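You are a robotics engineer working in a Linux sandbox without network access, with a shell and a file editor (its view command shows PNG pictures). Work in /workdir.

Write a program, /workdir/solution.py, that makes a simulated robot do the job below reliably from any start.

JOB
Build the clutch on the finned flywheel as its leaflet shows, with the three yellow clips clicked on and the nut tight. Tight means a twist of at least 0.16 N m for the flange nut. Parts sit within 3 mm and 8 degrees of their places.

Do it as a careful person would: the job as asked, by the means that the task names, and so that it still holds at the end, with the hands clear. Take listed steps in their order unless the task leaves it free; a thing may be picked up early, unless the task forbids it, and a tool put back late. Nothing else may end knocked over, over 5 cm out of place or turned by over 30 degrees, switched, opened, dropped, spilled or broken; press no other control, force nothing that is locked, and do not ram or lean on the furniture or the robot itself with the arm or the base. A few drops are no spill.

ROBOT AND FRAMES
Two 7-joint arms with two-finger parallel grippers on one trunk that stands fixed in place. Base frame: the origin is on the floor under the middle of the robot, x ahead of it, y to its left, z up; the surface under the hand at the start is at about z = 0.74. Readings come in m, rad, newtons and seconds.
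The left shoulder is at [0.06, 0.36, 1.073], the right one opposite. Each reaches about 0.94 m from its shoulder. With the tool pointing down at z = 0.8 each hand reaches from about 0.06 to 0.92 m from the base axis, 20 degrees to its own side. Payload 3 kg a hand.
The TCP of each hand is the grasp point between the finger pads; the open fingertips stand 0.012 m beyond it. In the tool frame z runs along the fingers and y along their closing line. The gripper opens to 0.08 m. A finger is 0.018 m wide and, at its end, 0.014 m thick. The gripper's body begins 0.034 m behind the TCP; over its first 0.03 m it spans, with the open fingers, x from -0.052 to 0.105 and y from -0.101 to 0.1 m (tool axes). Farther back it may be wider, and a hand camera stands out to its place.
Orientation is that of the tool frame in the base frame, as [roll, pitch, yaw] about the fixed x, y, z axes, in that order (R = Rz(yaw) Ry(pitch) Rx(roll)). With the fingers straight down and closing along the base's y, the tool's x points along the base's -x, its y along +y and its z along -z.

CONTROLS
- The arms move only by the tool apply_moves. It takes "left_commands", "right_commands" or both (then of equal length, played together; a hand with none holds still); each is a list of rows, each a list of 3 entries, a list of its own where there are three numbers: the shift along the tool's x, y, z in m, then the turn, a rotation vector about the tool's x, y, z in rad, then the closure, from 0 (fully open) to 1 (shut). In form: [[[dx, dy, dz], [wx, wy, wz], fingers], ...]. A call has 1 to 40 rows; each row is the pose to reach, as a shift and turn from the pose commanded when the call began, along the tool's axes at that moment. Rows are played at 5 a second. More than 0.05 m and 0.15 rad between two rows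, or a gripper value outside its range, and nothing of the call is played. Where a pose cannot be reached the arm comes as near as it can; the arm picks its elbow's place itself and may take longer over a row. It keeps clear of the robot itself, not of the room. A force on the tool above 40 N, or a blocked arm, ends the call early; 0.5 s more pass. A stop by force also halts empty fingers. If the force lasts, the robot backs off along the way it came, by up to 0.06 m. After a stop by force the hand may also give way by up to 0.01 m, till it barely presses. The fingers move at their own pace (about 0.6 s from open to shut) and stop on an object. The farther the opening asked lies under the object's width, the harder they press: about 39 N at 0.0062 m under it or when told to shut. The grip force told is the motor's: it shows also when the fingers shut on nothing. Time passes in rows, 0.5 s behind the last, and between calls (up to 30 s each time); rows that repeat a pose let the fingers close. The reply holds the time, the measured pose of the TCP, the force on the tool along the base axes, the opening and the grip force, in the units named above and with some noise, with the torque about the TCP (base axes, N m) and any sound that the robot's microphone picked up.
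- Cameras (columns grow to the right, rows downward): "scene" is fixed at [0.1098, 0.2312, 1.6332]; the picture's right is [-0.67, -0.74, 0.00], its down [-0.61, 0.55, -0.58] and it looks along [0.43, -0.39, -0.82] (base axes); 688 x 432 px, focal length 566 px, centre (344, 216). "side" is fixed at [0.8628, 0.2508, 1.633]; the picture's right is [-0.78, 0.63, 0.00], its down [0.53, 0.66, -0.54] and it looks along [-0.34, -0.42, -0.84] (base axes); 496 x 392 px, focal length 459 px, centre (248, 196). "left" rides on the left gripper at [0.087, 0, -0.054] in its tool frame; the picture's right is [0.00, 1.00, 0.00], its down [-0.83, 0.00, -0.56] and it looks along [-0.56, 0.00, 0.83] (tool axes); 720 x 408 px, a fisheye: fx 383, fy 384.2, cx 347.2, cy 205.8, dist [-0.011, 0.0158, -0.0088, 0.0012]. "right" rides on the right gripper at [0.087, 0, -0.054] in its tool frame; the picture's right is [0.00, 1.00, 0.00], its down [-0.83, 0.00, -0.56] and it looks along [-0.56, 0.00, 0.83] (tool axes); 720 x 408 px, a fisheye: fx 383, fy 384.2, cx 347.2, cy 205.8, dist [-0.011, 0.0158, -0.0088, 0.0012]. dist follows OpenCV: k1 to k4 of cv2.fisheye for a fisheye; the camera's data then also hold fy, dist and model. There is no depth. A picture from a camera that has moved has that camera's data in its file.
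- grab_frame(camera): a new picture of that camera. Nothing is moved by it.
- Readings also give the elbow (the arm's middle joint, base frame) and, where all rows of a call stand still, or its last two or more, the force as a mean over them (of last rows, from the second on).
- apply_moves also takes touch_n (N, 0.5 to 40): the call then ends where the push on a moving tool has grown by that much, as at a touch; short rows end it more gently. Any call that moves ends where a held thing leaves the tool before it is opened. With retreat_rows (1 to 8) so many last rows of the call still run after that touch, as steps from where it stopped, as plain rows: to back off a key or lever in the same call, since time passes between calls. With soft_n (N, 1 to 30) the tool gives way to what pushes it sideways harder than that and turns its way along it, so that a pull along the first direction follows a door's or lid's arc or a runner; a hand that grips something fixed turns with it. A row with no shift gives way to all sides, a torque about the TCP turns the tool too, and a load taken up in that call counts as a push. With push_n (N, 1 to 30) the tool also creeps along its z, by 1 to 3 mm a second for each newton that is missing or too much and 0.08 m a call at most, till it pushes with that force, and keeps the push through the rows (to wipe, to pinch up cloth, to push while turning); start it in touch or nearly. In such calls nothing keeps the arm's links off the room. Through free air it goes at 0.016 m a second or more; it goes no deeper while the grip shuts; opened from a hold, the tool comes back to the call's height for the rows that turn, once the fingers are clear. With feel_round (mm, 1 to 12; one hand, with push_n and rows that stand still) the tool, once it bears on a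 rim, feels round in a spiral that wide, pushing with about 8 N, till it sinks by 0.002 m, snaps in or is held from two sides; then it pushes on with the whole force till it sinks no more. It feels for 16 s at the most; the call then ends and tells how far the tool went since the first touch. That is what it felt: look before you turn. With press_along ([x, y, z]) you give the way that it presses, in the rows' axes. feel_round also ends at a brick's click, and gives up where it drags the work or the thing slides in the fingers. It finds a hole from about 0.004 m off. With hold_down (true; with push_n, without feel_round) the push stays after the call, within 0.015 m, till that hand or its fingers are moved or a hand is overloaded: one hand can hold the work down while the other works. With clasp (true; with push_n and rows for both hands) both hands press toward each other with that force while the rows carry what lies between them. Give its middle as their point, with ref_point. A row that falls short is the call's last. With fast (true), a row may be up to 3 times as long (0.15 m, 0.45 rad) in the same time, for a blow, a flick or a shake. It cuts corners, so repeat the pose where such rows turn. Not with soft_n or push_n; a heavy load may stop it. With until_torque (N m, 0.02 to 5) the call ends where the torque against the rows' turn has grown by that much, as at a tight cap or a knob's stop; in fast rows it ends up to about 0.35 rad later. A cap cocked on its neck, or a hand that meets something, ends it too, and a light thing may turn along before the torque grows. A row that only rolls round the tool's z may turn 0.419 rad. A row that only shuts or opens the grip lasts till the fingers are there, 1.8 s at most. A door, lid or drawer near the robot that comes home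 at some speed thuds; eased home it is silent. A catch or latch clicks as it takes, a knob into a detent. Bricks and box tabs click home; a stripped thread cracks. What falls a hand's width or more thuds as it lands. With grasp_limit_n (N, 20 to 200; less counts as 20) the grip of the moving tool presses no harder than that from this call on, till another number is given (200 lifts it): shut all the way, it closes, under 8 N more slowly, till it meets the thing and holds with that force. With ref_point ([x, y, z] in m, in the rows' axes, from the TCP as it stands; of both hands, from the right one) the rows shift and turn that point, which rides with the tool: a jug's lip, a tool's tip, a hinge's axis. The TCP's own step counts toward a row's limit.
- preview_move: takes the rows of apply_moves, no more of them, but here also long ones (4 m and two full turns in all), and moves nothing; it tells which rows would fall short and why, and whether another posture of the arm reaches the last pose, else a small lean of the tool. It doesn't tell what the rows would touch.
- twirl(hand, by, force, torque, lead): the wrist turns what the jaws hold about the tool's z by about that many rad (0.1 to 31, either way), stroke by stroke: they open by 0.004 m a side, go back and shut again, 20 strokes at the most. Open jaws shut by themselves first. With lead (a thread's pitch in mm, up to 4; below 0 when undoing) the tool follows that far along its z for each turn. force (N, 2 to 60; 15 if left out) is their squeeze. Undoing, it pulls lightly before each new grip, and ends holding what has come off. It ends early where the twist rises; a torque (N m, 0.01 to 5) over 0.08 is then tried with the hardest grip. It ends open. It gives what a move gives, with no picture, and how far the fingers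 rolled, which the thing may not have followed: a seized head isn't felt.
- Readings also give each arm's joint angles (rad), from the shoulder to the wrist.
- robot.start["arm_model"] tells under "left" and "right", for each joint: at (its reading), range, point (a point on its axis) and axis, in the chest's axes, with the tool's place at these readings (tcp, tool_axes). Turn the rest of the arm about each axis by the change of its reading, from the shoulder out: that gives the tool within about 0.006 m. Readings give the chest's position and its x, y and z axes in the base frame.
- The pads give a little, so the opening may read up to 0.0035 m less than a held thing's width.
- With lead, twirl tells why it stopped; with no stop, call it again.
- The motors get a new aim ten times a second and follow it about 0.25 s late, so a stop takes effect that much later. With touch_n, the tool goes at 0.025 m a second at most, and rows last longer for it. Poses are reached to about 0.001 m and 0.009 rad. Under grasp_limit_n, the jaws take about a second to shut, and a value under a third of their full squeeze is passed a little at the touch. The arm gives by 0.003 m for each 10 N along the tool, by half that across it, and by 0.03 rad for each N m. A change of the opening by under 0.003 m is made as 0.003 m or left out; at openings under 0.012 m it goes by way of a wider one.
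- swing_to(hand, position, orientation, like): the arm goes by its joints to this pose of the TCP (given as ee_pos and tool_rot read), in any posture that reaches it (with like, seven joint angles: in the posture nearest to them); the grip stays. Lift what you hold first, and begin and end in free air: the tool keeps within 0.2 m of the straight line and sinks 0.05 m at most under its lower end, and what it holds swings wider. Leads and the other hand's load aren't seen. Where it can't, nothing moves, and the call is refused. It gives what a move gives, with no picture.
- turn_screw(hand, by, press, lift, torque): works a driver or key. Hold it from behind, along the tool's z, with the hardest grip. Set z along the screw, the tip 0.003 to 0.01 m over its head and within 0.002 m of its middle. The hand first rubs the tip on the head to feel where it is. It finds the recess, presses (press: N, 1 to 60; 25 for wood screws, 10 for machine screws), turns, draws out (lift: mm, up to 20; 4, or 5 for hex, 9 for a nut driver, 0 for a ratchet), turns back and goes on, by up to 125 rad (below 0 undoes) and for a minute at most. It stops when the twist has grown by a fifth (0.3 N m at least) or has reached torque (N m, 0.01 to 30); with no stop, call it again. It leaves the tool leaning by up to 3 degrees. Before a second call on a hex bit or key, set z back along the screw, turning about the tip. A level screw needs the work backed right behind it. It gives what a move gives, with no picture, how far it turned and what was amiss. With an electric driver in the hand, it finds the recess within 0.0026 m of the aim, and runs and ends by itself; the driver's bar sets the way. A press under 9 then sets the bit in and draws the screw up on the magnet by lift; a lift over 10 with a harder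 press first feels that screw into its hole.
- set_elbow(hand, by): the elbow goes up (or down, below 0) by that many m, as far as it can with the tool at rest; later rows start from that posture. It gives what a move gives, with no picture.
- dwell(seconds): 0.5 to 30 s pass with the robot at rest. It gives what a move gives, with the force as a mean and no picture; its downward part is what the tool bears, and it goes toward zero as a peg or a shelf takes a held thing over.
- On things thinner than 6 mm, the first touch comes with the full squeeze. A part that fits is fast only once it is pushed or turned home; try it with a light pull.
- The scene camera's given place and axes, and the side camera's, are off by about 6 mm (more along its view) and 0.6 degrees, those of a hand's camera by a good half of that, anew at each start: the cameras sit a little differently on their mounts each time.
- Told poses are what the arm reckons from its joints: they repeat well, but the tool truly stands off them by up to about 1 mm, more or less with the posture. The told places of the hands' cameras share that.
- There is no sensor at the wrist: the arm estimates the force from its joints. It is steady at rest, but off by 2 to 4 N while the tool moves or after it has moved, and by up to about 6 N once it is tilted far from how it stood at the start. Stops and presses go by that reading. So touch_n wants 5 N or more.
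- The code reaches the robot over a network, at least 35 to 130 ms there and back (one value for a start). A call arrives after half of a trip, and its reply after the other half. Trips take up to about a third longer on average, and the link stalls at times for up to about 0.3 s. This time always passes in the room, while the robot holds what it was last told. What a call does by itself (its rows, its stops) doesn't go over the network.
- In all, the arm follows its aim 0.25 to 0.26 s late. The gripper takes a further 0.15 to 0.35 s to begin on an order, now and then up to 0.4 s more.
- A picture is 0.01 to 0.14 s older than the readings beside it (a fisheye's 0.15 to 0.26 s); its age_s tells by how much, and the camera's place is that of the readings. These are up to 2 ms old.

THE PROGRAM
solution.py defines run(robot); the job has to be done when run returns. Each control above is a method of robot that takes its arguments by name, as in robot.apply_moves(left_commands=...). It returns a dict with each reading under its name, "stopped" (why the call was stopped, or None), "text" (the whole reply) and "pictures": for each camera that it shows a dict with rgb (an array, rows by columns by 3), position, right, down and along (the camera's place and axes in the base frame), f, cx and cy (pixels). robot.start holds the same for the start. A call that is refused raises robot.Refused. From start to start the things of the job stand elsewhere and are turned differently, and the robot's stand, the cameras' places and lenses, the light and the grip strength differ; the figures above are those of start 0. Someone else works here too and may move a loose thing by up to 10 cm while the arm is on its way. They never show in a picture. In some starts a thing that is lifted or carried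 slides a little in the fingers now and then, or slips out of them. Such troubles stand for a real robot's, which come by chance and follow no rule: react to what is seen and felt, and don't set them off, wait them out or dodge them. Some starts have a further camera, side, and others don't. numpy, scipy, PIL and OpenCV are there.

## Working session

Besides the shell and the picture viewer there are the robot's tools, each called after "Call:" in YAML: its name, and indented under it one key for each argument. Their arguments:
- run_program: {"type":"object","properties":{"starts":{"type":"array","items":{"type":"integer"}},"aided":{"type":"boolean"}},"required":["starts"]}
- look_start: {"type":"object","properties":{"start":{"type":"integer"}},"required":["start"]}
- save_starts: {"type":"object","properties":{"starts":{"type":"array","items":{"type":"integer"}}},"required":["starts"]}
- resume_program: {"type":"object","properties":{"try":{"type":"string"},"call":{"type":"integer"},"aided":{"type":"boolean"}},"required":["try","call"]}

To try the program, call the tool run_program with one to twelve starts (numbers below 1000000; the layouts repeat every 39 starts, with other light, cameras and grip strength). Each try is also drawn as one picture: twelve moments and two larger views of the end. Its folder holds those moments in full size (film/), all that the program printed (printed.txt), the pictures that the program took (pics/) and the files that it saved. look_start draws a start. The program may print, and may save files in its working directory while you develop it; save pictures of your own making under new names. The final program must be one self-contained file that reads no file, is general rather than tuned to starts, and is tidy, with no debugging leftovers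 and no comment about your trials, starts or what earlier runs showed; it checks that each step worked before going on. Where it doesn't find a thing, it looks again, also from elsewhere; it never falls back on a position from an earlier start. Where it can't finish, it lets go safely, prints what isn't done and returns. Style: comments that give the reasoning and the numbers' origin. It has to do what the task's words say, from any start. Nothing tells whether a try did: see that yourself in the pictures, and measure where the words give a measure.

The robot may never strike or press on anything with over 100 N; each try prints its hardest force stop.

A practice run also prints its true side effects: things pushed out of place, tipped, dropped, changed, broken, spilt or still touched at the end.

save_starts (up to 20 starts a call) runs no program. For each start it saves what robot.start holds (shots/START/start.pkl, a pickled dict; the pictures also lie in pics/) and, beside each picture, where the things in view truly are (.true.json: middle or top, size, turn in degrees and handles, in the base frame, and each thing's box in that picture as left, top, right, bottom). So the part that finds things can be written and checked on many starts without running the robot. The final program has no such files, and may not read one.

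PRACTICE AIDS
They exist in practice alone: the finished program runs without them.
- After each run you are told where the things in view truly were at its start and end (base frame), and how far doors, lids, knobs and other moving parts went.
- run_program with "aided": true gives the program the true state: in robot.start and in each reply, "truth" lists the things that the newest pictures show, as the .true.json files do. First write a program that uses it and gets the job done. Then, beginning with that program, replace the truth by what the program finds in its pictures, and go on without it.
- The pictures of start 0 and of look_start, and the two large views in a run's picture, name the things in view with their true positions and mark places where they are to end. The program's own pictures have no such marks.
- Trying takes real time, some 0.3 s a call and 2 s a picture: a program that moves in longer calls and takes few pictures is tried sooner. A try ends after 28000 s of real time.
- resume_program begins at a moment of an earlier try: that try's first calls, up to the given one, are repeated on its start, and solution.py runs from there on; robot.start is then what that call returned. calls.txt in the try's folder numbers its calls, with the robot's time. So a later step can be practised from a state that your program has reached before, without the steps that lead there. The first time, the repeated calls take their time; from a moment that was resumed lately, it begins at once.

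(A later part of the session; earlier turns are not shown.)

```bash
cd /workdir && cat src/70_job.py
```

```text
# ---------------------------------------------------------------------------
# Handling
# ---------------------------------------------------------------------------

ON_EDGE = Pose((0, 0, TIP - 5 * MM), spin((np.pi / 2, 0, 0)))       # a shim that the jaws hold by its faces


class Load:
    """A part in the fingers. held is its pose in the tool frame as last seen, as_taken the same when it was gripped."""

    def __init__(self, part, grip, held):
        self.part, self.grip, self.held, self.width = part, grip, held, grip.hand.opening
        self.as_taken = held
        self.yaw = None         # the tool's yaw over its seat, once that is chosen

    def hang(self, lean):
        """How far the part, the fingertips, or (with 3 mm to spare) the gripper's body reach below the TCP."""
        gripper = np.array([(-9, 0, 12), (9, 0, 12), (-55, 0, -32)]) * MM
        points = np.vstack([Part(self.part.shape, self.held).rims(), gripper])
        return -(points @ tool_axes(0.0, lean)[2]).min()

    def tcp_for(self, place, yaw, lean=0.0, point=(0, 0, 0)):
        """Where the TCP has to be for this point of the part to be at that place."""
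        return place - tool_axes(yaw, lean) @ self.held(point)


class Handler:
    """Looks for parts, takes them, carries them and puts them down."""

    def __init__(self, robot):
        self.hands = [Hand(robot, side) for side in ("left", "right")]
        self.bench = Bench()
        self.attempt = None         # the grip that is being tried, as in Bench.mishaps
        self.last_held = self.hands[0].pos      # where a hand last had a part: a fallen one is sought there first
        self.sought_in_vain = []    # and at these places last

    def free_height(self, hand):
        """The TCP's height at which the fingers and their load pass 16 mm over the stud, or a nut on its tip."""
        top = STUD_TOP + NUT_TOP * self.bench.count_seated(DRUM)
        return self.bench.level + (top + 16) * MM + (hand.load.hang(hand.lean) if hand.load else TIP)

    def go(self, hand, pos, yaw=None, lean=None, **options):
        """A straight move that has to arrive."""
        # After a push the hand stands off the pose that it was sent to, which a second move takes out.
        if hand.move(pos, yaw, lean, **options) and np.linalg.norm(hand.pos - pos) > 3 * MM:
            hand.move(pos, **options)
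        self.check(hand, pos)

    def check(self, hand, pos):
        """Poses are reached to about 1 mm, and 20 N would push the hand 6 mm off."""
        self.check_load(hand)
        if hand.stopped or np.linalg.norm(hand.pos - pos) > 6 * MM:
            raise Trouble(f"the {hand.side} hand did not get where it was sent")

    def check_load(self, hand):
        """Jaws that have closed by more than their pads can give have lost their load."""
        if hand.load:
            self.last_held = hand.pos
        if hand.load and hand.opening < hand.load.width - 3.5 * MM:
            load, hand.load = hand.load, None
            self.check_flat(load.part, load.grip)
            raise Trouble(f"the {load.part.shape.name} has left the fingers")

    def check_flat(self, part, grip):
        """A shim may flip up between the jaws, which then stay open by its thickness."""
        if part.shape is SHIM and abs(grip.hand.opening / MM - SHIM_THICK) < 0.8:
            grip.hand.load = Load(part, grip, ON_EDGE)
            raise Slid("the shim is on edge between the fingers")

    def rise(self, hand, height=None):
        height = height or self.free_height(hand)
        if hand.pos[2] < height - 3 * MM:
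            self.go(hand, back_to(height, hand.pos, hand.yaw, hand.lean))

    def route(self, hand, end):
        """Stances that lead to this one, and whether they leave enough room.

        Where turning on the way would be tight, the hand turns upright on the spot: at either end
        of the way, or at a hub in front of its shoulder, well off the wall.
        """
        hub = np.append(hand.shoulder[:2] + (0.45, -0.2 * hand.out), max(hand.pos[2], end[0][2]))
        routes = [[end]] + [[(at, np.clip(yaw, *hand.yaw_range(at)), 0.0) for yaw in (hand.yaw, end[1])] + [end]
                            for at in (hand.pos, end[0], hub)]

        def room(tool):
            """To the sides, and to what lies on the table, which the free height clears by some 20 mm."""
            return min(hand.room(self.bench.fixtures, tool, hand.opening), tool.pos[2] - self.free_height(hand) + 0.02)

        def least_room(route):
            postures = [hand.joints] + [hand.posture(*stance) for stance in route]
            return (min(room(hand.chain(joints)[0]) for leg in zip(postures, postures[1:])
                        for joints in np.linspace(*leg, 2 + int(abs(leg[1] - leg[0]).max() / 0.1)))
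                    - max(hand.stretch(*stance) > REACH for stance in route))

        # No route has more room than its ends.
        enough = min(0.015, room(hand.pose) - 2 * MM, room(tool_pose(*end)) - 2 * MM)
        route = next((route for route in routes if least_room(route) >= enough), None)
        return route or max(routes, key=least_room), bool(route)

    def travel(self, hand, pos, yaw, lean=0.0):
        """Go up, across and, if pos is lower than the free height, stop above it."""
        end = (back_to(max(self.free_height(hand), pos[2]), pos, yaw, lean), yaw, lean)
        self.rise(hand)
        # A swing that untwists the arm sags by up to 40 mm, so it may have to begin higher.
        for height in self.free_height(hand) + np.array([0, 0.04, 0.08]):
            way_up = [Pose(at, hand.pose.axes) for at in np.linspace(hand.pos, np.append(hand.pos[:2], height), 4)]
            if hand.pos[2] < height - 0.01 and hand.can_follow(hand.joints, way_up):
                self.go(hand, way_up[-1].pos)
            route, roomy = self.route(hand, end)
            if roomy:
                break
        for stance in route:
            if np.linalg.norm(stance[0] - hand.pos) > 2 * MM or hand.turn_to(*stance[1:]) > 0.03:
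                hand.swing(*stance)
                self.check(hand, stance[0])

    def carry(self, hand, pos, yaw, lean=0.0):
        """Take the load to above pos on the low way. False, with no move made, if there is none."""
        way = low_way(self.bench, hand, pos, yaw, lean)
        if way:
            if way[0][0][2] > hand.pos[2] + 2 * MM:
                self.go(hand, way[0][0], pace=0.012)
            hand.follow(way[1:])
            self.check(hand, way[-1][0])
        return bool(way)

    def park(self, hand):
        pos = PARKED * (1, hand.out, 1)
        if np.linalg.norm(hand.pos - pos) > 0.02:
            self.travel(hand, pos, 0.0)

    def use(self, hand):
        """Only one hand is over the table at a time."""
        for other in self.hands:
            if other is not hand:
                self.park(other)

    def survey(self, again=False):
        """Picture the whole table from 0.25 m up, in three rows, and find everything anew.

        The rows cover what the hands can reach, with each place in several pictures. To look again,
        rows are added in between and farther out, as far as the last survey showed room for them.
        """
        bench, views = self.bench, []
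        for hand, rows, extra in zip(self.hands, ((0.17,), (-0.35, -0.09)), ((0.04, 0.3), (-0.44, -0.22))):
            self.use(hand)
            hand.set_jaws(WIDE)
            mine, xs = [], [0.37, 0.51, 0.64, 0.77]
            for y in sorted(rows + extra * again):
                for x in xs:
                    pos = np.array([x + 0.05 * (y in extra), y, bench.level + 0.25])
                    if y in rows or (hand.stretch(pos, 0.0) < REACH
                                     and hand.room(bench.fixtures, tool_pose(pos, 0.0), WIDE) > 0.015):
                        self.travel(hand, pos, 0.0)
                        mine.append(hand.look())
                xs.reverse()
            if hand.wood is None:       # most of what these pictures show is the table
                find_pads(hand, mine[0])
                hand.wood = np.median(np.vstack([view.chroma[view.clear > 0] for view in mine]), axis=0) @ (1, 1j)
            views += mine
        bench.take_in(views)

    def look_at_shims(self):
        """Picture the shims closely from two sides, which tells how each lies. The rack is found by them."""
        bench = self.bench
        shims = sorted((part for part in bench.loose if part.shape is SHIM), key=lambda part: part.middle[1])
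        while shims:
            centre = np.append(shims[len(shims) // 2].middle[:2], bench.level)
            # The right hand has just ended the survey, so it is preferred.
            hand = min(self.hands, key=lambda h: apart(h.shoulder, centre) - 0.1 * (h.side == "right"))
            self.use(hand)
            yaw, views = bearing(centre - hand.shoulder), []
            for aside in (0.035, -0.035):
                self.travel(hand, centre + 0.13 * UP + aside * heading(yaw + np.pi / 2), yaw)
                views.append(hand.look())
            bench.rack = bench.rack or find_rack(views, centre)
            # These pictures take in a whole rack from its middle.
            for shim in [shim for shim in shims if apart(shim.middle, centre) < 0.075]:
                shims.remove(shim)
                shim.pose = bench.find_rest(views, shim)

    def locate(self, view, part, least=0.5):
        """Measure an upright part that should be within 15 mm of where it was seen last. False if it is not there."""
        shape, starts = part.shape, [part.pose]
        for _, pose in search(view, shape, part.middle, 0.015, max(0.4 * MM, shape.radius / 70), 2):
            if shape.period:
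                starts.append(Pose.flat(pose.pos, part.yaw + wrap(pose.yaw - part.yaw, shape.period)))
            else:
                starts.append(Pose(pose.pos, part.pose.axes))
        if part is self.bench.flywheel:
            starts += [turn_to_match([view], shape, start) for start in starts]
        pose = likeliest([view], shape, [fit([view], shape, start, on_table(shape)) for start in starts])
        if part is self.bench.flywheel:
            pose = fit([view], shape, self.bench.choose_third([view], pose), on_table(shape))
        if not believed(view, shape, pose, least):
            return False
        part.pose = stand_clip([view], pose.pos) if shape is CLIP else pose
        return True

    def locate_by_drum(self, view):
        """The drum hides much of the flywheel, and is then the better mark. Returns it, or None if it is not seen."""
        flywheel, seat = self.bench.flywheel, dict(self.bench.seated).get(DRUM, SEATS[DRUM][0])
        drum = Part(DRUM, flywheel.pose @ seat)
        if self.bench.count_seated(BUSH) and self.locate(view, drum):
            turn = (drum.yaw - seat.yaw) if self.bench.count_seated(DRUM) else flywheel.yaw
            flywheel.pose = Pose.flat(np.append(drum.middle[:2], flywheel.middle[2]), turn)
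            return drum

    def locate_flywheel(self, view):
        """Measure it anew, wherever within 15 mm it stands and however it is turned."""
        self.locate_by_drum(view)
        if not self.locate(view, self.bench.flywheel):
            raise Trouble("the flywheel is not where it was")

    def study(self, place, shapes, but=None):
        """Picture a place from three sides. Returns a part of one of these shapes that lies there, or None."""
        bench, place = self.bench, np.append(place[:2], self.bench.level)
        hand = max(self.hands, key=lambda h: len(viewpoints(bench, h, place)) - apart(h.shoulder, place))
        stances = viewpoints(bench, hand, place)
        if not stances:
            return None
        self.use(hand)
        hand.set_jaws(WIDE)
        views, others = [], [other for other in bench.parts() if other not in (but, bench.rack)]
        for stance in stances:
            self.travel(hand, *stance)
            views.append(hand.look())
            for other in others:
                other.hide_in(views[-1])
        spots = odd_spots(views, place, 0.07, MM, others)[:2]
        spots += [place] * all(apart(place, spot) > 4 * MM for spot in spots)
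        part, merit = max((find_any_way(views, shape, spot) for shape in shapes for spot in spots),
                          key=lambda found: found[1])
        # The right shape scores 0.6 or more, a wrong one under 0.4.
        return part if merit > 0.5 and bench.on_top(part.middle) else None

    def find_again(self, part):
        """A part that is not seen upright where it was may have fallen over there."""
        found = self.study(part.middle, [part.shape], part)
        if not found:
            self.bench.ghosts.append((part.shape, part.middle))
            raise Trouble(f"the {part.shape.name} is not where it was")
        part.pose, axis = found.pose, found.pose.axes[:, 2]
        # The ends of a lying clip look alike. If it was put down lying, it still points the same way.
        if part.shape is CLIP and abs(axis[2]) < 0.5 and axis @ part.axis < 0:
            part.pose = part.pose @ CLIP_FLIPPED

    def find_fallen(self):
        """Study up to six places where something unknown lies, for as long as a part is missing."""
        def rank(spot):
            return sum(apart(spot, other) < 0.025 for other in self.sought_in_vain), apart(spot, self.last_held)

        bench, studied = self.bench, []
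        for spot in sorted(bench.spots, key=rank):
            shapes = list(filter(bench.missing, KIT))
            if shapes and len(studied) < 6 and all(apart(spot, other) > 0.025 for other in studied):
                studied.append(spot)
                if part := self.study(spot, shapes):
                    bench.add(part)
                else:
                    self.sought_in_vain.append(spot)

    def examine(self, part, grip):
        """Hover over a part as for this grip, and measure it and its neighbours."""
        bench = self.bench
        # One picture shows no height. That is in doubt at the rack, and where there is no grip or one has failed.
        doubtful = (part.fallen or bench.over_rack(part.rims()) or not grip
                    or any(apart(pos, part.middle) < 0.02 for _, pos, _ in bench.mishaps))
        if doubtful and part is not bench.flywheel and not bench.racked(part):
            return self.find_again(part)
        if not grip:
            return
        self.use(grip.hand)
        self.attempt = (grip.hand, *grip.stance(part)[:2])
        self.travel(grip.hand, *grip.stance(part))
        view = grip.hand.look()
        for other in bench.loose:
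            if other is not part and apart(other.middle, part.middle) < 0.09:
                pose = fit([view], other.shape, other.pose, on_table(other.shape), (10, 6, 3, 2))
                if match([view], other.shape, pose) > 0.7:
                    other.pose = pose
        if part is bench.flywheel:
            self.locate_flywheel(view)
        # An upright part shows 80 % of its edges or more, a shoe on its back still 60 %.
< truncated lines 287-603 >
...      return self.move_flywheel(self.staging())
        self.take(flywheel, grip)
        self.tipped.append(toward)
        poses = path(grip, toward)
        self.go(hand, poses[0].pos + 2 * MM * UP, pace=0.005)
        hand.pass_through(poses + poses[-1:] * 4 + poses[::-1])
        self.check(hand, poses[0].pos)
        self.release(hand, grip.opening)

    def measure_flywheel(self, view):
        """It stands loose, and each part that goes on may shift it by a millimetre or two."""
        flywheel, shape = self.bench.flywheel, self.bench.flywheel.shape
        start = Pose.flat(np.append(flywheel.middle[:2], self.bench.level), flywheel.yaw)
        flywheel.pose = fit([view], shape, start, spread(2, 0.2, 0, 0.03), (8, 5, 3, 2, 2))
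        if match([view], shape, flywheel.pose) < 0.45:
            self.locate_flywheel(view)
            if self.worker.load and abs(wrap(flywheel.yaw - start.yaw)) > 0.15:
                raise Trouble("the flywheel has been turned")

    def aim(self, seat):
        """The TCP's place with the load on its seat, its place with the load 3 mm over the pin or stud, and the yaw."""
        load, target = self.worker.load, self.bench.flywheel.pose @ seat
        shape, yaw = load.part.shape, load.yaw
        if shape is SHOE:       # it turns a little as the jaws close, and has to meet two pins
            yaw += wrap(target.yaw - (Pose(axes=tool_axes(yaw)) @ load.held).yaw)
        goal = load.tcp_for(target.pos, yaw)
        top = PIVOT_TOP if shape in (SHIM, SHOE, CLIP) else STUD_TOP
        return goal, np.append(goal[:2], self.bench.level + (top + 3) * MM + load.hang(0.0)), yaw

    def bring_over(self, seat):
        """Carry the load to beside the flywheel, see there whether it has slid, and go in to above its seat."""
        bench, hand = self.bench, self.worker
        shape, centre = hand.load.part.shape, bench.flywheel.middle
        middle = (bench.flywheel.pose @ seat)(shape.middle)
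        outward = heading(bearing((middle if shape in (SHIM, SHOE, CLIP) else hand.pos) - centre))
        _, above, yaw = self.aim(seat)
        beside = self.carry(hand, above + (beside_flywheel(shape) - apart(middle, centre)) * outward + 2 * MM * UP, yaw)
        bench.pending = (shape, seat)       # should it slip out from here on, it may well land on its seat
        if beside:
            view = hand.look()
            self.measure_load(hand, view)
            if shape is not DRUM:       # which may hide it from here
                self.measure_flywheel(view)
            _, above, yaw = self.aim(seat)
            self.rise(hand, above[2] + 4 * MM)
            self.go(hand, np.append(above[:2], hand.pos[2]), yaw, pace=0.012)
        else:
            self.travel(hand, above, yaw)

    def line_up(self, seat):
        """Bring the load exactly over the pin or stud that it goes onto. Returns the TCP's place once it is seated.

        Part and flywheel are measured in the same picture, so that what is left of the camera's error cancels.
        """
        hand = self.worker
        self.rise(hand, self.aim(seat)[1][2])
        for _ in range(4):
            view = hand.look()
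            self.measure_load(hand, view)
            self.measure_flywheel(view)
            goal, above, yaw = self.aim(seat)
            # Only a picture from just above the pin counts. 0.012 rad is 0.35 mm at a shoe's guide pin.
            low = hand.pos[2] < above[2] + 6 * MM
            if low and apart(goal, hand.pos) < 0.4 * MM and abs(yaw - hand.yaw) < 0.012:
                break
            if not low or apart(goal, hand.pos) > 1.5 * MM or abs(yaw - hand.yaw) > 0.008:
                self.go(hand, np.append(goal[:2], max(hand.pos[2], above[2])), yaw)
            if not low:
                self.go(hand, above, pace=0.005, touch_n=8)
            hand.settle(above)
        return goal

    def lower(self, pos, pace=0.002, touch_n=6):
        """Go down to pos till something is felt; returns by how much the hand stays above it."""
        self.worker.move(np.append(self.worker.pos[:2], pos[2]), pace=pace, touch_n=touch_n)
        self.check_load(self.worker)
        return self.worker.pos[2] - pos[2]

    def drop_shim(self, goal):
        # The shim falls the rest of the way down its pivot.
        self.lower((self.bench.level + OVER_GUIDES + TIP) * UP, touch_n=9)
        return self.worker.pos[2] - goal[2] < (PIVOT_TOP - DISC_TOP - 1.5) * MM

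    def lower_shoe(self, goal):
        # 2.5 mm above its seat the gripper's body is still 3 mm clear of the stud.
        # The pivot's chamfer guides it the last half millimetre, which takes some 6 N.
        short = self.lower(goal + 2.5 * MM * UP, touch_n=13)
        if short > 1.5 * MM:
            self.worker.ease()
        # A fingertip that meets the next shoe stops it 5 mm short, but on both its pins; the guide pin's tip, 7 mm.
        return short < 5.8 * MM

    def click_clip(self, goal):
        hand = self.worker
        # It meets its pin 3.5 mm above the seat, and snaps on at 25 N or less.
        if self.lower(goal, 0.001, 5) > 5 * MM:
            return False
        for force in (28, 32):
            if not hand.snapped:
                hand.press_slowly(force)
        return True

    def lower_bush(self, goal):
        hand = self.worker
        # The shaft's shoulder would stop it 30 mm above its seat. Once past that, it may be a push fit.
        if self.lower(goal, 0.003, 10) > 26 * MM:
            return False
        hand.press(20, 10)
        hand.ease()
        return True

    def lower_drum(self, goal):
        hand = self.worker
        # Its bore meets the bush 18 mm above the seat, and may be a push fit on it.
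        if self.lower(goal, 0.003) > 21 * MM:
            return False
        hand.press(28, 16)
        hand.ease()
        return True

    def start_nut(self, goal):
        # The stud's tip enters it by 3 mm before the thread begins, 7.5 mm above the seat.
        # Where it catches on the tip's chamfer, a firmer push guides it in.
        if self.lower(goal, 0.001, 5) > 8.7 * MM and self.lower(goal, 0.001, 11) > 9.5 * MM:
            return False
        self.worker.roll(STROKE, LEAD * STROKE)
        return True

    def find_on_seat(self, shape, seat, yaw=None):
        """The pose, on the flywheel, of a part that is on its seat or up to 18 mm above it; else None.

        yaw is the turn of a nut or drum, if that is known.
        """
        view, flywheel = self.worker.look(), self.bench.flywheel
        self.measure_flywheel(view)
        behind, poses = (assembly(self.bench.seated), flywheel.pose), []
        for height in np.arange(0, 19, 2) * MM:
            pose = flywheel.pose @ seat.nudged(np.r_[height * UP, 0, 0, 0])
            if shape in (DRUM, NUT):
                pose = turn_to_match([view], shape, pose) if yaw is None else Pose.flat(pose.pos, yaw)
            poses.append(fit([view], shape, pose, spread(0.3, 2, 0.02, 0.05 * bool(shape.period)), behind=behind))
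            if shape is SHIM and height:        # it may have jammed aslant on its pin
                poses += [fit([view], shape, Pose(pose.pos, spin(0.5 * heading(way))), spread(0.3, 2, 0.15),
                              behind=behind) for way in ALL_ROUND[::3]]
        pose = likeliest([view], shape, poses, behind)
        if believed(view, shape, pose, 0.6, behind):
            return flywheel.pose.inverse() @ pose

    def make_sure(self, shape, seat):
        """See that the part is home, else bring it home; then note it there."""
        bench, hand = self.bench, self.worker
        self.use(hand)
        # A clip that has not clicked stands only 2 mm proud. Unless it was heard to snap, it is pushed once more.
        unsure = shape is CLIP and not hand.snapped
        for attempt in range(4):        # each further look is from another side
            yaw = hand.mid_yaw(bench.flywheel.middle) + STROKE / 2 if shape is NUT else hand.yaw
            if attempt:
                yaw += 0.7 * np.sign(hand.mid_yaw(bench.flywheel.middle) - yaw)
            self.travel(hand, bench.flywheel.middle + 0.11 * UP + 0.015 * heading(yaw), yaw)
            found = self.find_on_seat(shape, seat)
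            if not found and attempt:
                bench.note(pending=None)
                if shape is NUT:
                    self.clear_stud()
                return False
            if not found:
                continue
            if shape is NUT:
                found = self.screw_down(found, seat)
            # A part gets half of the 8 degrees allowed, and 2 mm of the 3, as a height is measured to a millimetre.
            home = found.pos[2] - seat.pos[2] < 2 * MM and found.tilt < 0.07 and not unsure
            # A shim that hangs lower on its pin than the fingertips can follow is taken down by the shoe.
            if home or shape is NUT or shape is SHIM and found.pos[2] < OVER_GUIDES:
                bench.note(seated=(shape, Pose.flat(np.append(found.pos[:2], seat.pos[2]), found.yaw)))
                self.moves = 0
                return True
            self.push_home(shape, found)
            unsure = False
        raise Trouble(f"the {shape.name} does not go home")

    def push_home(self, shape, found):
        """Push with the fingertips on a part that stands proud of its seat."""
        bench, hand = self.bench, self.worker
        # Where the fingertips go, and how far apart: astride of a hub or a pin, else shut on top.
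        point, opening = {DRUM: ((0, 0, DRUM_WEB), 40), BUSH: ((0, 0, BUSH_FLANGE), 23), SHIM: ((0, 0, 8), 12),
                          CLIP: ((0, 0, CLIP_TOP), 0), SHOE: ((*27 * heading(0.7)[:2], SHOE_TOP), 0)}[shape]
        tips = (bench.flywheel.pose @ Pose.flat(found.pos, found.yaw))(np.array(point) * MM)
        yaw = hand.yaw + np.pi / 2 if shape in (DRUM, BUSH) else bearing(bench.flywheel.middle - tips)
        hand.set_jaws(opening * MM)
        self.travel(hand, tips, hand.wound(yaw, tips))
        self.lower(tips + TIP * UP, 0.004)
        if shape is SHIM:
            self.drop_shim(tips)
        elif shape is CLIP:
            hand.press_slowly(30)
        else:
            hand.press(28 if shape is DRUM else 15, 14)
            hand.ease()
        self.release(hand, 30 * MM + opening * MM)

    def clear_stud(self):
        """A nut that is not seen square on the stud may sit cocked on its tip. If the jaws meet it, take it off."""
        hand, nut = self.worker, Part(NUT, Pose(self.bench.flywheel.middle + (STUD_TOP - 5) * MM * UP))
        grip = Grip(hand, Hold((0, 0, 3), [], 44, 19), hand.mid_yaw(nut.middle) - STROKE / 2, 0.0)
        pos, yaw, _ = grip.stance(nut)
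        hand.set_jaws(grip.opening)
        self.travel(hand, pos, yaw)
        self.lower(pos, 0.004)
        hand.set_jaws(0.0)
        if hand.opening < 14 * MM:      # the bare stud
            return self.release(hand, grip.opening)
        hand.roll(-STROKE, -LEAD * STROKE)
        hand.load = Load(nut, grip, hand.pose.inverse() @ nut.pose)
        hand.load.width = min(hand.opening, 19 * MM)        # it may yet turn its flats to the jaws
        raise Trouble("the nut sat cocked on the stud")

    def screw_down(self, nut, seat):
        """Turn the nut stroke by stroke till it is tight. Poses are on the flywheel."""
        bench, hand = self.bench, self.worker
        hand.set_jaws(30 * MM)
        idle = []
        for _ in range(18):         # its 7.5 mm take 9 strokes
            top_yaw, there = hand.mid_yaw(bench.flywheel.middle) + STROKE / 2, bench.flywheel.pose @ nut
            yaw = top_yaw + wrap(there.yaw + np.pi / 2 - top_yaw, TURN / 6)
            self.go(hand, there.pos + (5 * MM + TIP) * UP, yaw, pace=0.005)
            self.grip_nut()
            idle.append(hand.torque[2])
            if nut.pos[2] - seat.pos[2] > 2.5 * MM:     # a stroke is 0.83 mm, so this one cannot bring it home
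                hand.roll(STROKE, LEAD * STROKE)
            elif self.pull_tight(np.median(idle)):
                self.release(hand, 30 * MM)
                return nut
            hand.set_jaws(30 * MM)
            # What is left of a push would sink the fingertips onto the drum's hub as they turn back.
            hand.roll(np.round((hand.yaw - top_yaw) / (TURN / 6)) * TURN / 6, -4 * MM)
            nut = self.find_on_seat(NUT, seat, hand.yaw + np.pi / 2)
            if not nut:
                raise Trouble("the nut is not to be seen on the stud")
        raise Trouble("the nut does not get tight")

    def grip_nut(self):
        """Shut the jaws on the flats. Off them, their width tells how far to turn, but not which way."""
        hand = self.worker
        for way in (1, -1, 1, -1):
            hand.set_jaws(0.0)
            width = hand.opening + 0.5 * MM         # what the pads give
            if 17 * MM < width < 19.7 * MM:
                return
            hand.set_jaws(30 * MM)
            hand.roll(way * (TURN / 12 - np.arccos(min(width / (22 * MM), 1))))     # the corners are 22 mm apart
        raise Trouble("the jaws do not meet the nut's flats")

    def pull_tight(self, idle):
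        """One more stroke; True if it took enough twist. idle is what the torque reads with no load.

        The flywheel stands loose and turns along at 0.1 N m. Pushed onto the table with 16 N it holds
        about 0.35 N m, and its slipping then keeps the thread from harm. The torque's reading is off by up to
        0.3 N m, so it counts only if the pictures show that the flywheel did slip in a last, slow turn.
        """
        hand = self.worker
        hand.roll(STROKE - 0.3, step=0.13, wait=6, push_n=16, until_torque=0.3)
        before = self.locate_by_drum(hand.look())
        if hand.opening < 15 * MM:
            raise Trouble("the nut has left the fingers")
        hand.roll(0.25, step=0.03, wait=6, push_n=16)
        twist = hand.torque[2] - idle
        hand.roll(-0.01)
        hand.ease()
        after = self.locate_by_drum(hand.look())
        # The drum's holes show its turn to 0.01 rad. The pads and the arm take up to half of the hand's turn.
        return bool(before and after and twist > TIGHT and wrap(before.yaw - after.yaw, DRUM.period) > 0.09)


def run(robot):
    """Build the clutch, or say what is not done; either way end with the hands empty and clear."""
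    job = Job(robot)
    try:
        job.build()
        print("The clutch is built.")
    except (Trouble, robot.Refused) as trouble:
        job.let_go()
        missing = [f"{len(seats) - job.bench.count_seated(shape)} x {shape.name}"
                   for shape, seats in SEATS.items() if job.bench.count_seated(shape) < len(seats)]
        print(f"Given up, as {trouble}. Not done: {', '.join(missing)}.")
    for hand in job.hands:
        try:
            job.park(hand)
        except (Trouble, robot.Refused) as trouble:
            print(f"While drawing back: {trouble}.")
```

```bash
cd /workdir && sed -n 283,606p src/70_job.py
```

```text
                    other.pose = pose
        if part is bench.flywheel:
            self.locate_flywheel(view)
        # An upright part shows 80 % of its edges or more, a shoe on its back still 60 %.
        elif not self.locate(view, part, 0.7):
            self.find_again(part)

    def take(self, part, grip):
        """Grip a part, see how it sits in the fingers, and lift it by 15 mm."""
        hand, shape, hold = grip.hand, part.shape, grip.hold
        self.use(hand)
        if MM < abs(hand.opening - grip.opening) < 4 * MM:      # the gripper may leave out so small a change
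            hand.set_jaws(grip.opening + 8 * MM)
        hand.set_jaws(grip.opening)
        pos, yaw, lean = grip.stance(part)
        self.attempt = (hand, pos, yaw)
        if apart(back_to(hand.pos[2], pos, yaw, lean), hand.pos) > 0.01 or hand.turn_to(yaw, lean) > 0.1:
            self.travel(hand, pos, yaw, lean)
        # The last picture is taken with the fingertips still 12 mm or more above the part.
        low = max(part.rims()[:, 2].max() + 0.012 + TIP, pos[2] + 0.03)
        self.go(hand, back_to(low, pos, yaw, lean), yaw, lean)
        view = hand.look()
        part.pose = fit([view], shape, part.pose, on_table(shape))
        if match([view], shape, part.pose) < 0.4:
            raise Trouble(f"the {shape.name} is not where it was")
        pos, yaw, lean = grip.stance(part)
        self.go(hand, back_to(low - 0.008, pos, yaw, lean), yaw, lean)
        hand.settle(back_to(low - 0.008, pos, yaw, lean))
        # A touch counts from 5 N, above the estimate's own error of 4 N; where none is expected, from 8 N.
        if hold.feel:
            self.go(hand, back_to(pos[2] + 3 * MM, pos, yaw, lean), pace=0.004, touch_n=8)
            self.touch_down(hand, part, pos)
        else:
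            self.go(hand, pos, pace=0.004, touch_n=8)
        hand.set_jaws(0.0)
        self.check_flat(part, grip)
        # The pads give by up to 3.5 mm. A part that is only to be moved may also turn as they close.
        if not (hold.width - 4 * MM if hold.final else hold.width / 2) < hand.opening < hold.width + 3 * MM:
            raise Trouble(f"the jaws closed to {hand.opening / MM:.1f} mm on the {shape.name}")
        held = hand.pose.inverse() @ part.pose
        held.pos[1] -= (hand.pose.inverse()(Pose.flat(part.pose.pos, part.yaw)(hold.point)))[1]   # the jaws centre it
        view = hand.look()
        held = view.tool.inverse() @ refit(view, shape, view.tool @ held, on_table(shape), heading(yaw))
        hand.load, self.attempt = Load(part, grip, held), None
        self.go(hand, back_to(hand.pos[2] + 0.015, hand.pos, hand.yaw, lean), pace=0.005)

    def touch_down(self, hand, part, pos):
        """Set the open fingertips on what the part lies on, which should be met with the TCP at pos."""
        if hand.move(pos - 4 * MM * UP, pace=0.0006, touch_n=5):
            raise Trouble("the fingertips did not touch down")
        if self.bench.racked(part):
            # A fingertip beyond the rack's edge would strike it as the jaws shut, so they slide to its middle first.
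            rack = self.bench.rack.pose
            off = rack.inverse()(hand.pose((0, 0, TIP)))[1]
            if abs(off) > MM:
                hand.move(hand.pos - off * rack.axes[:, 1], pace=0.001, touch_n=8)
        if part.shape is SHIM:
            # So thin a part is held fast only by fingertips that bear down firmly; 3 mm more make 5 to 8 N.
            hand.move(hand.pos - 3 * MM * UP)

    def measure_load(self, hand, view):
        """See whether the load still sits as it was taken.

        One camera cannot tell how far along its line of sight a part is; that was known only while the part lay
        on the table. So it is fitted across that line alone, and once it has slid it has to be taken anew.
        """
        load, shape = hand.load, hand.load.part.shape
        start = view.tool @ load.as_taken
        sight = start(shape.middle + shape.height / 2 * UP) - view.camera.pos
        across = np.cross(sight, view.tool.axes[:, 1]) / np.linalg.norm(sight)
        doubt = spread(0, 0, 0.02, 0.03 * bool(shape.period))
        doubt[:3, :2] = np.c_[across, 0.5 * view.tool.axes[:, 1]] * MM
        pose = refit(view, shape, start, doubt, across)
        load.held = view.tool.inverse() @ pose
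        # A part that sits still is found within 0.3 mm, with 60 % of its edges or more.
        if (match([view], shape, pose) < 0.45 or pose.tilt > 0.12
                or np.linalg.norm(pose(shape.middle) - start(shape.middle)) > 0.7 * MM):
            raise Slid(f"the {shape.name} has slid in the fingers")
        Part(shape, pose).hide_in(view)

    def put_down(self, hand, near, suits=lambda part: True):
        """Set the load on the bare table, at a place and turn that suit what is to follow."""
        load, lean = hand.load, hand.load.grip.last_lean
        part, shape = load.part, load.part.shape
        obstacles, hang = self.bench.obstacles(part), load.hang(lean)
        opening = max(load.grip.hold.opening, load.width + 6 * MM)
        for place in free_places(self.bench, part, near)[:1500:3]:      # neighbouring places are much alike
            tries = []
            for yaw in ALL_ROUND[::2]:
                yaw = hand.wound(yaw, place)
                pos = np.append(load.tcp_for(place, yaw, lean, shape.middle)[:2], place[2] + hang)
                tries.append((effort(hand, obstacles, pos, yaw, lean, opening), pos, yaw))
            for cost, pos, yaw in sorted(tries, key=lambda t: t[0])[:3]:
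                turned = (tool_pose(pos, yaw, lean) @ load.held).yaw if shape.period else 0.0
                part.pose = Pose.flat(place, turned) @ Pose(-shape.middle)
                if cost < np.inf and hand.can_descend(pos, yaw, lean) and suits(part):
                    return self.set_down(hand, pos, yaw, lean, opening)
        raise Trouble(f"there is no free place for the {shape.name}")

    def set_down(self, hand, pos, yaw, lean, opening):
        """Take the load to the stance in which it rests on the table, and let it go."""
        if not self.carry(hand, pos, yaw, lean):
            self.travel(hand, pos, yaw, lean)
            self.go(hand, back_to(pos[2] + 0.02, pos, yaw, lean), pace=0.015)
        hand.move(pos - 0.5 * MM * UP, pace=0.003, touch_n=6)
        self.check_load(hand)
        hand.load.part.axis = (hand.pose @ hand.load.held).axes[:, 2]
        if hand.load.held is ON_EDGE:       # it might stay standing, so one of the opened fingers pushes it over
            hand.set_jaws(opening)
            hand.move(hand.pose((0, opening / 2 + 6 * MM, 0)), pace=0.004, touch_n=8)
        self.release(hand, opening)

    def release(self, hand, opening):
        """Open the jaws and draw them back along the fingers."""
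        hand.set_jaws(opening)
        hand.load = None
        self.rise(hand)


# ---------------------------------------------------------------------------
# The job
# ---------------------------------------------------------------------------

OVER_GUIDES = 33 * MM           # at this height the fingertips are 2 mm clear of the flywheel's guide pins
STROKE = 4 * TURN / 6           # four flats of the nut, well within the last joint's range
LEAD = 1.25 * MM / TURN         # the M8 stud's thread, per rad
TIGHT = 0.16                    # N m, as asked
SLOPE = 0.85                    # the tilt at which a loose part slides, even at a friction of 1
PATIENCE = 20                   # setbacks after which the job is given up


class Job(Handler):
    """Puts the parts onto the flywheel. The worker is the hand that does so."""

    def __init__(self, robot):
        super().__init__(robot)
        self.worker, self.calibrated = None, []
        self.moves = 0              # how often a part was moved since the last one was seated
        self.tipped = []            # the yaws toward which the flywheel has been tipped

    def build(self):
        """The leaflet's order: shims, shoes, clips, bush, drum, nut."""
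        setbacks, ready = 0, False
        for shape, seats in SEATS.items():
            while self.bench.count_seated(shape) < len(seats):
                try:
                    if not ready:
                        self.prepare()
                        ready = True
                    if self.bench.pending:
                        self.make_sure(*self.bench.pending)
                    else:
                        self.mount(shape)
                except Trouble as trouble:
                    setbacks += 1
                    print(f"Setback {setbacks}: {trouble}.")
                    if setbacks >= PATIENCE:
                        raise
                    self.bench.mishaps += [self.attempt] * bool(self.attempt)
                    self.let_go()
                    ready, self.attempt = False, None

    def let_go(self):
        """Put down what is held and draw the hands back."""
        for hand in self.hands:
            for _ in range(2):
                try:
                    if hand.load:
                        self.bench.note(pending=None)
                        self.put_down(hand, self.staging())
                except Trouble as trouble:
                    print(f"While putting down: {trouble}.")
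            if hand.load:       # then it is set on whatever is below it
                hand.move(np.append(hand.pos[:2], self.bench.level + TIP), pace=0.005, touch_n=6)
                hand.load = None
            if hand.closure == 1:
                hand.set_jaws(hand.opening + 8 * MM)
            for lean in (hand.lean, 0.0):       # along the fingers, or failing that straight up
                if hand.pos[2] < self.free_height(hand) - 3 * MM:
                    hand.move(back_to(self.free_height(hand), hand.pos, hand.yaw, lean), pace=0.015)

    def staging(self):
        """A point between the flywheel and the robot's middle, near which parts are put down."""
        return (self.bench.flywheel.middle + (0.5, -0.1 if self.worker is self.hands[1] else 0.1, 0)) / 2

    def prepare(self):
        """Find everything, see that a hand can work all round the flywheel, and measure that closely."""
        bench = self.bench
        self.survey()
        if any(map(bench.missing, KIT)):
            self.survey(again=True)
        self.look_at_shims()
        self.find_fallen()
        flywheel = bench.flywheel
        by_nearness = sorted(self.hands, key=lambda h: apart(h.shoulder, flywheel.middle) - 0.1 * (h is self.worker))
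        able = [hand for hand in by_nearness if can_work(bench, hand, flywheel.middle)]
        self.worker = hand = (able or by_nearness)[0]
        if not able or self.flywheel_in_the_way():
            self.move_flywheel(flywheel.middle)
        self.use(hand)
        hand.set_jaws(WIDE)
        # A first picture from higher up finds the flywheel. Three more, from all round, calibrate the camera.
        views = []
        for i, turn in enumerate((-0.7,) if hand in self.calibrated else (-0.7, -2.1, 0.7, 2.1)):
            yaw = hand.mid_yaw(flywheel.middle) - hand.out * turn
            self.travel(hand, flywheel.middle + (0.1 + 0.04 * (i == 0)) * UP + 0.015 * heading(yaw), yaw)
            views.append(hand.look())
            if i == 0:
                self.locate_flywheel(views[0])
        if hand not in self.calibrated:
            flywheel.pose = calibrate(hand, views, flywheel.shape, flywheel.pose)
            if match(views, flywheel.shape, flywheel.pose) < 0.55:
                raise Trouble("the pictures of the flywheel do not agree")
            bench.level = flywheel.pose.pos[2]
            self.calibrated.append(hand)

    def flywheel_in_the_way(self):
        return any(in_the_way(self.bench, part, self.hands) is self.bench.flywheel for part in self.bench.loose)

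    def move_flywheel(self, near):
        """Take it to a place that stays good even if it is set down 10 mm off."""
        def suits(flywheel):
            return can_work(self.bench, self.worker, flywheel.middle + (0.01, 0, 0)) and not self.flywheel_in_the_way()

        self.examine(self.bench.flywheel, self.grip_to_fetch(self.bench.flywheel))
        self.fetch(self.bench.flywheel, near, suits)

    def grip_to_fetch(self, part):
        return fetching_grip(self.bench, part, sorted(self.hands, key=lambda hand: hand is not self.worker))

    def fetch(self, part, near, suits):
        """Move a part that has been examined, with either hand and leaning if need be."""
        grip = self.grip_to_fetch(part)
        if not grip:
            raise Trouble(f"no hand can get at the {part.shape.name}")
        self.take(part, grip)
        self.put_down(grip.hand, near, suits)

    def mount(self, shape):
        """Get one more part of this kind onto the flywheel, or at least nearer to it."""
        bench, hand = self.bench, self.worker
        parts = [part for part in bench.loose if part.shape is shape]
        hand.snapped = False
        self.moves += 1
        if self.moves % 12 == 0:        # even a part on its head and out of reach takes only half as many
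            raise Trouble("moving parts about does not help")
        if bench.missing(shape):
            # It may have fallen onto the flywheel: onto a seat, or else beside one.
            if any(self.make_sure(shape, seat) for seat in free_seats(bench, shape)):
                return
            bench.ghosts.clear()        # or a closer look may have missed it
            self.tip_flywheel()
            raise Trouble(f"a {shape.name} was not to be seen on the table")
        part = min(parts, key=lambda p: (not straight_on(bench, p, hand), apart(p.middle, bench.flywheel.middle)))
        plan = straight_on(bench, part, hand)
        self.examine(part, plan[0] if plan else self.grip_to_fetch(part))
        plan = straight_on(bench, part, hand)       # the closer look may change it
        if not plan:
            other = in_the_way(bench, part, self.hands)
            if other is bench.flywheel:
                return self.move_flywheel(other.middle)
            if other:
                self.examine(other, self.grip_to_fetch(other))
            return self.fetch(other or part, self.staging(), lambda p: straight_on(bench, p, hand))
        grip, seat = plan
        self.take(part, grip)
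        try:
            self.put_on(part, seat)
        except Slid as slid:
            print(f"Putting it back, as {slid}.")
            bench.note(pending=None)
            self.put_down(hand, self.staging(), lambda p: straight_on(bench, p, hand))

    def put_on(self, part, seat):
        """Each kind of part has its own way in, which returns False where the part lands on the pin's tip instead."""
        bench, hand, shape = self.bench, self.worker, part.shape
        insert = {SHIM: self.drop_shim, SHOE: self.lower_shoe, CLIP: self.click_clip,
                  BUSH: self.lower_bush, DRUM: self.lower_drum, NUT: self.start_nut}[shape]
        # The yaw is chosen once: so low, a turn to another one would sweep the fingers through the shaft.
        hand.load.yaw = seat_yaw(bench, shape, seat, hand.load.grip)[1]
        self.bring_over(seat)
        if not any(insert(self.line_up(seat)) for _ in range(2)):
            raise Trouble(f"the {shape.name} would not go on")
        bench.loose.remove(part)
        self.release(hand, hand.opening + 8 * MM)
        bench.note(pending=(shape, seat))
        if not self.make_sure(shape, seat):
            raise Trouble(f"the {shape.name} is not on its seat")

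    def tip_flywheel(self):
        """Tip it over its rim, so that what lies loose on it slides off. Seated parts stay on their pins.

        It is tipped along the jaws' closing line; across that line it would only swivel between the pads.
        """
        bench, hand, flywheel = self.bench, self.worker, self.bench.flywheel
        obstacles = bench.obstacles(flywheel)

        def path(grip, toward):
            # The arm gives by 2 mm under the flywheel's weight, which is to rest on the rim.
            rim, hinge = flywheel.middle + DISC.radius * heading(toward), heading(toward + np.pi / 2)
            return [Pose(rim - 2 * MM * UP, spin(angle * hinge)) @ Pose(-rim) @ tool_pose(*grip.stance(flywheel))
                    for angle in np.linspace(0, SLOPE, 13)]

        def rate(cost, grip, toward):
            # What slides off lands 25 mm beyond the rim. It gets by best where no pivot pin stands.
            poses, landing = path(grip, toward), flywheel.middle + (DISC.radius + 0.025) * heading(toward)
            if (np.linalg.norm(bench.bare - landing, axis=1).min() > 0.02
                    or min(hand.room(obstacles, pose, grip.hold.width) for pose in poses[::3]) < 5 * MM
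                    or np.linalg.norm(hand.wrist(poses[-1]) - hand.shoulder) > REACH
                    or not hand.can_follow(hand.posture(*grip.stance(flywheel)), poses)):
                return np.inf
            return (cost + abs(wrap(toward - flywheel.yaw - 1.7, TURN / 3))
                    + 100 * max(0.04 - np.linalg.norm((obstacles - landing)[:, :2], axis=1).min(), 0)
                    + sum(2 + 2 * np.cos(toward - earlier) for earlier in self.tipped))

        plans = [(cost, grip, grip.stance(flywheel)[1] + side)
                 for cost, grip in grips(bench, flywheel, [hand]) for side in (np.pi / 2, -np.pi / 2)]
        rated = [(rate(*plan), *plan[1:]) for plan in plans]
        cost, grip, toward = min(rated, key=lambda plan: plan[0], default=[np.inf] * 3)
        if cost == np.inf:
            return self.move_flywheel(self.staging())
        self.take(flywheel, grip)
        self.tipped.append(toward)
        poses = path(grip, toward)
```

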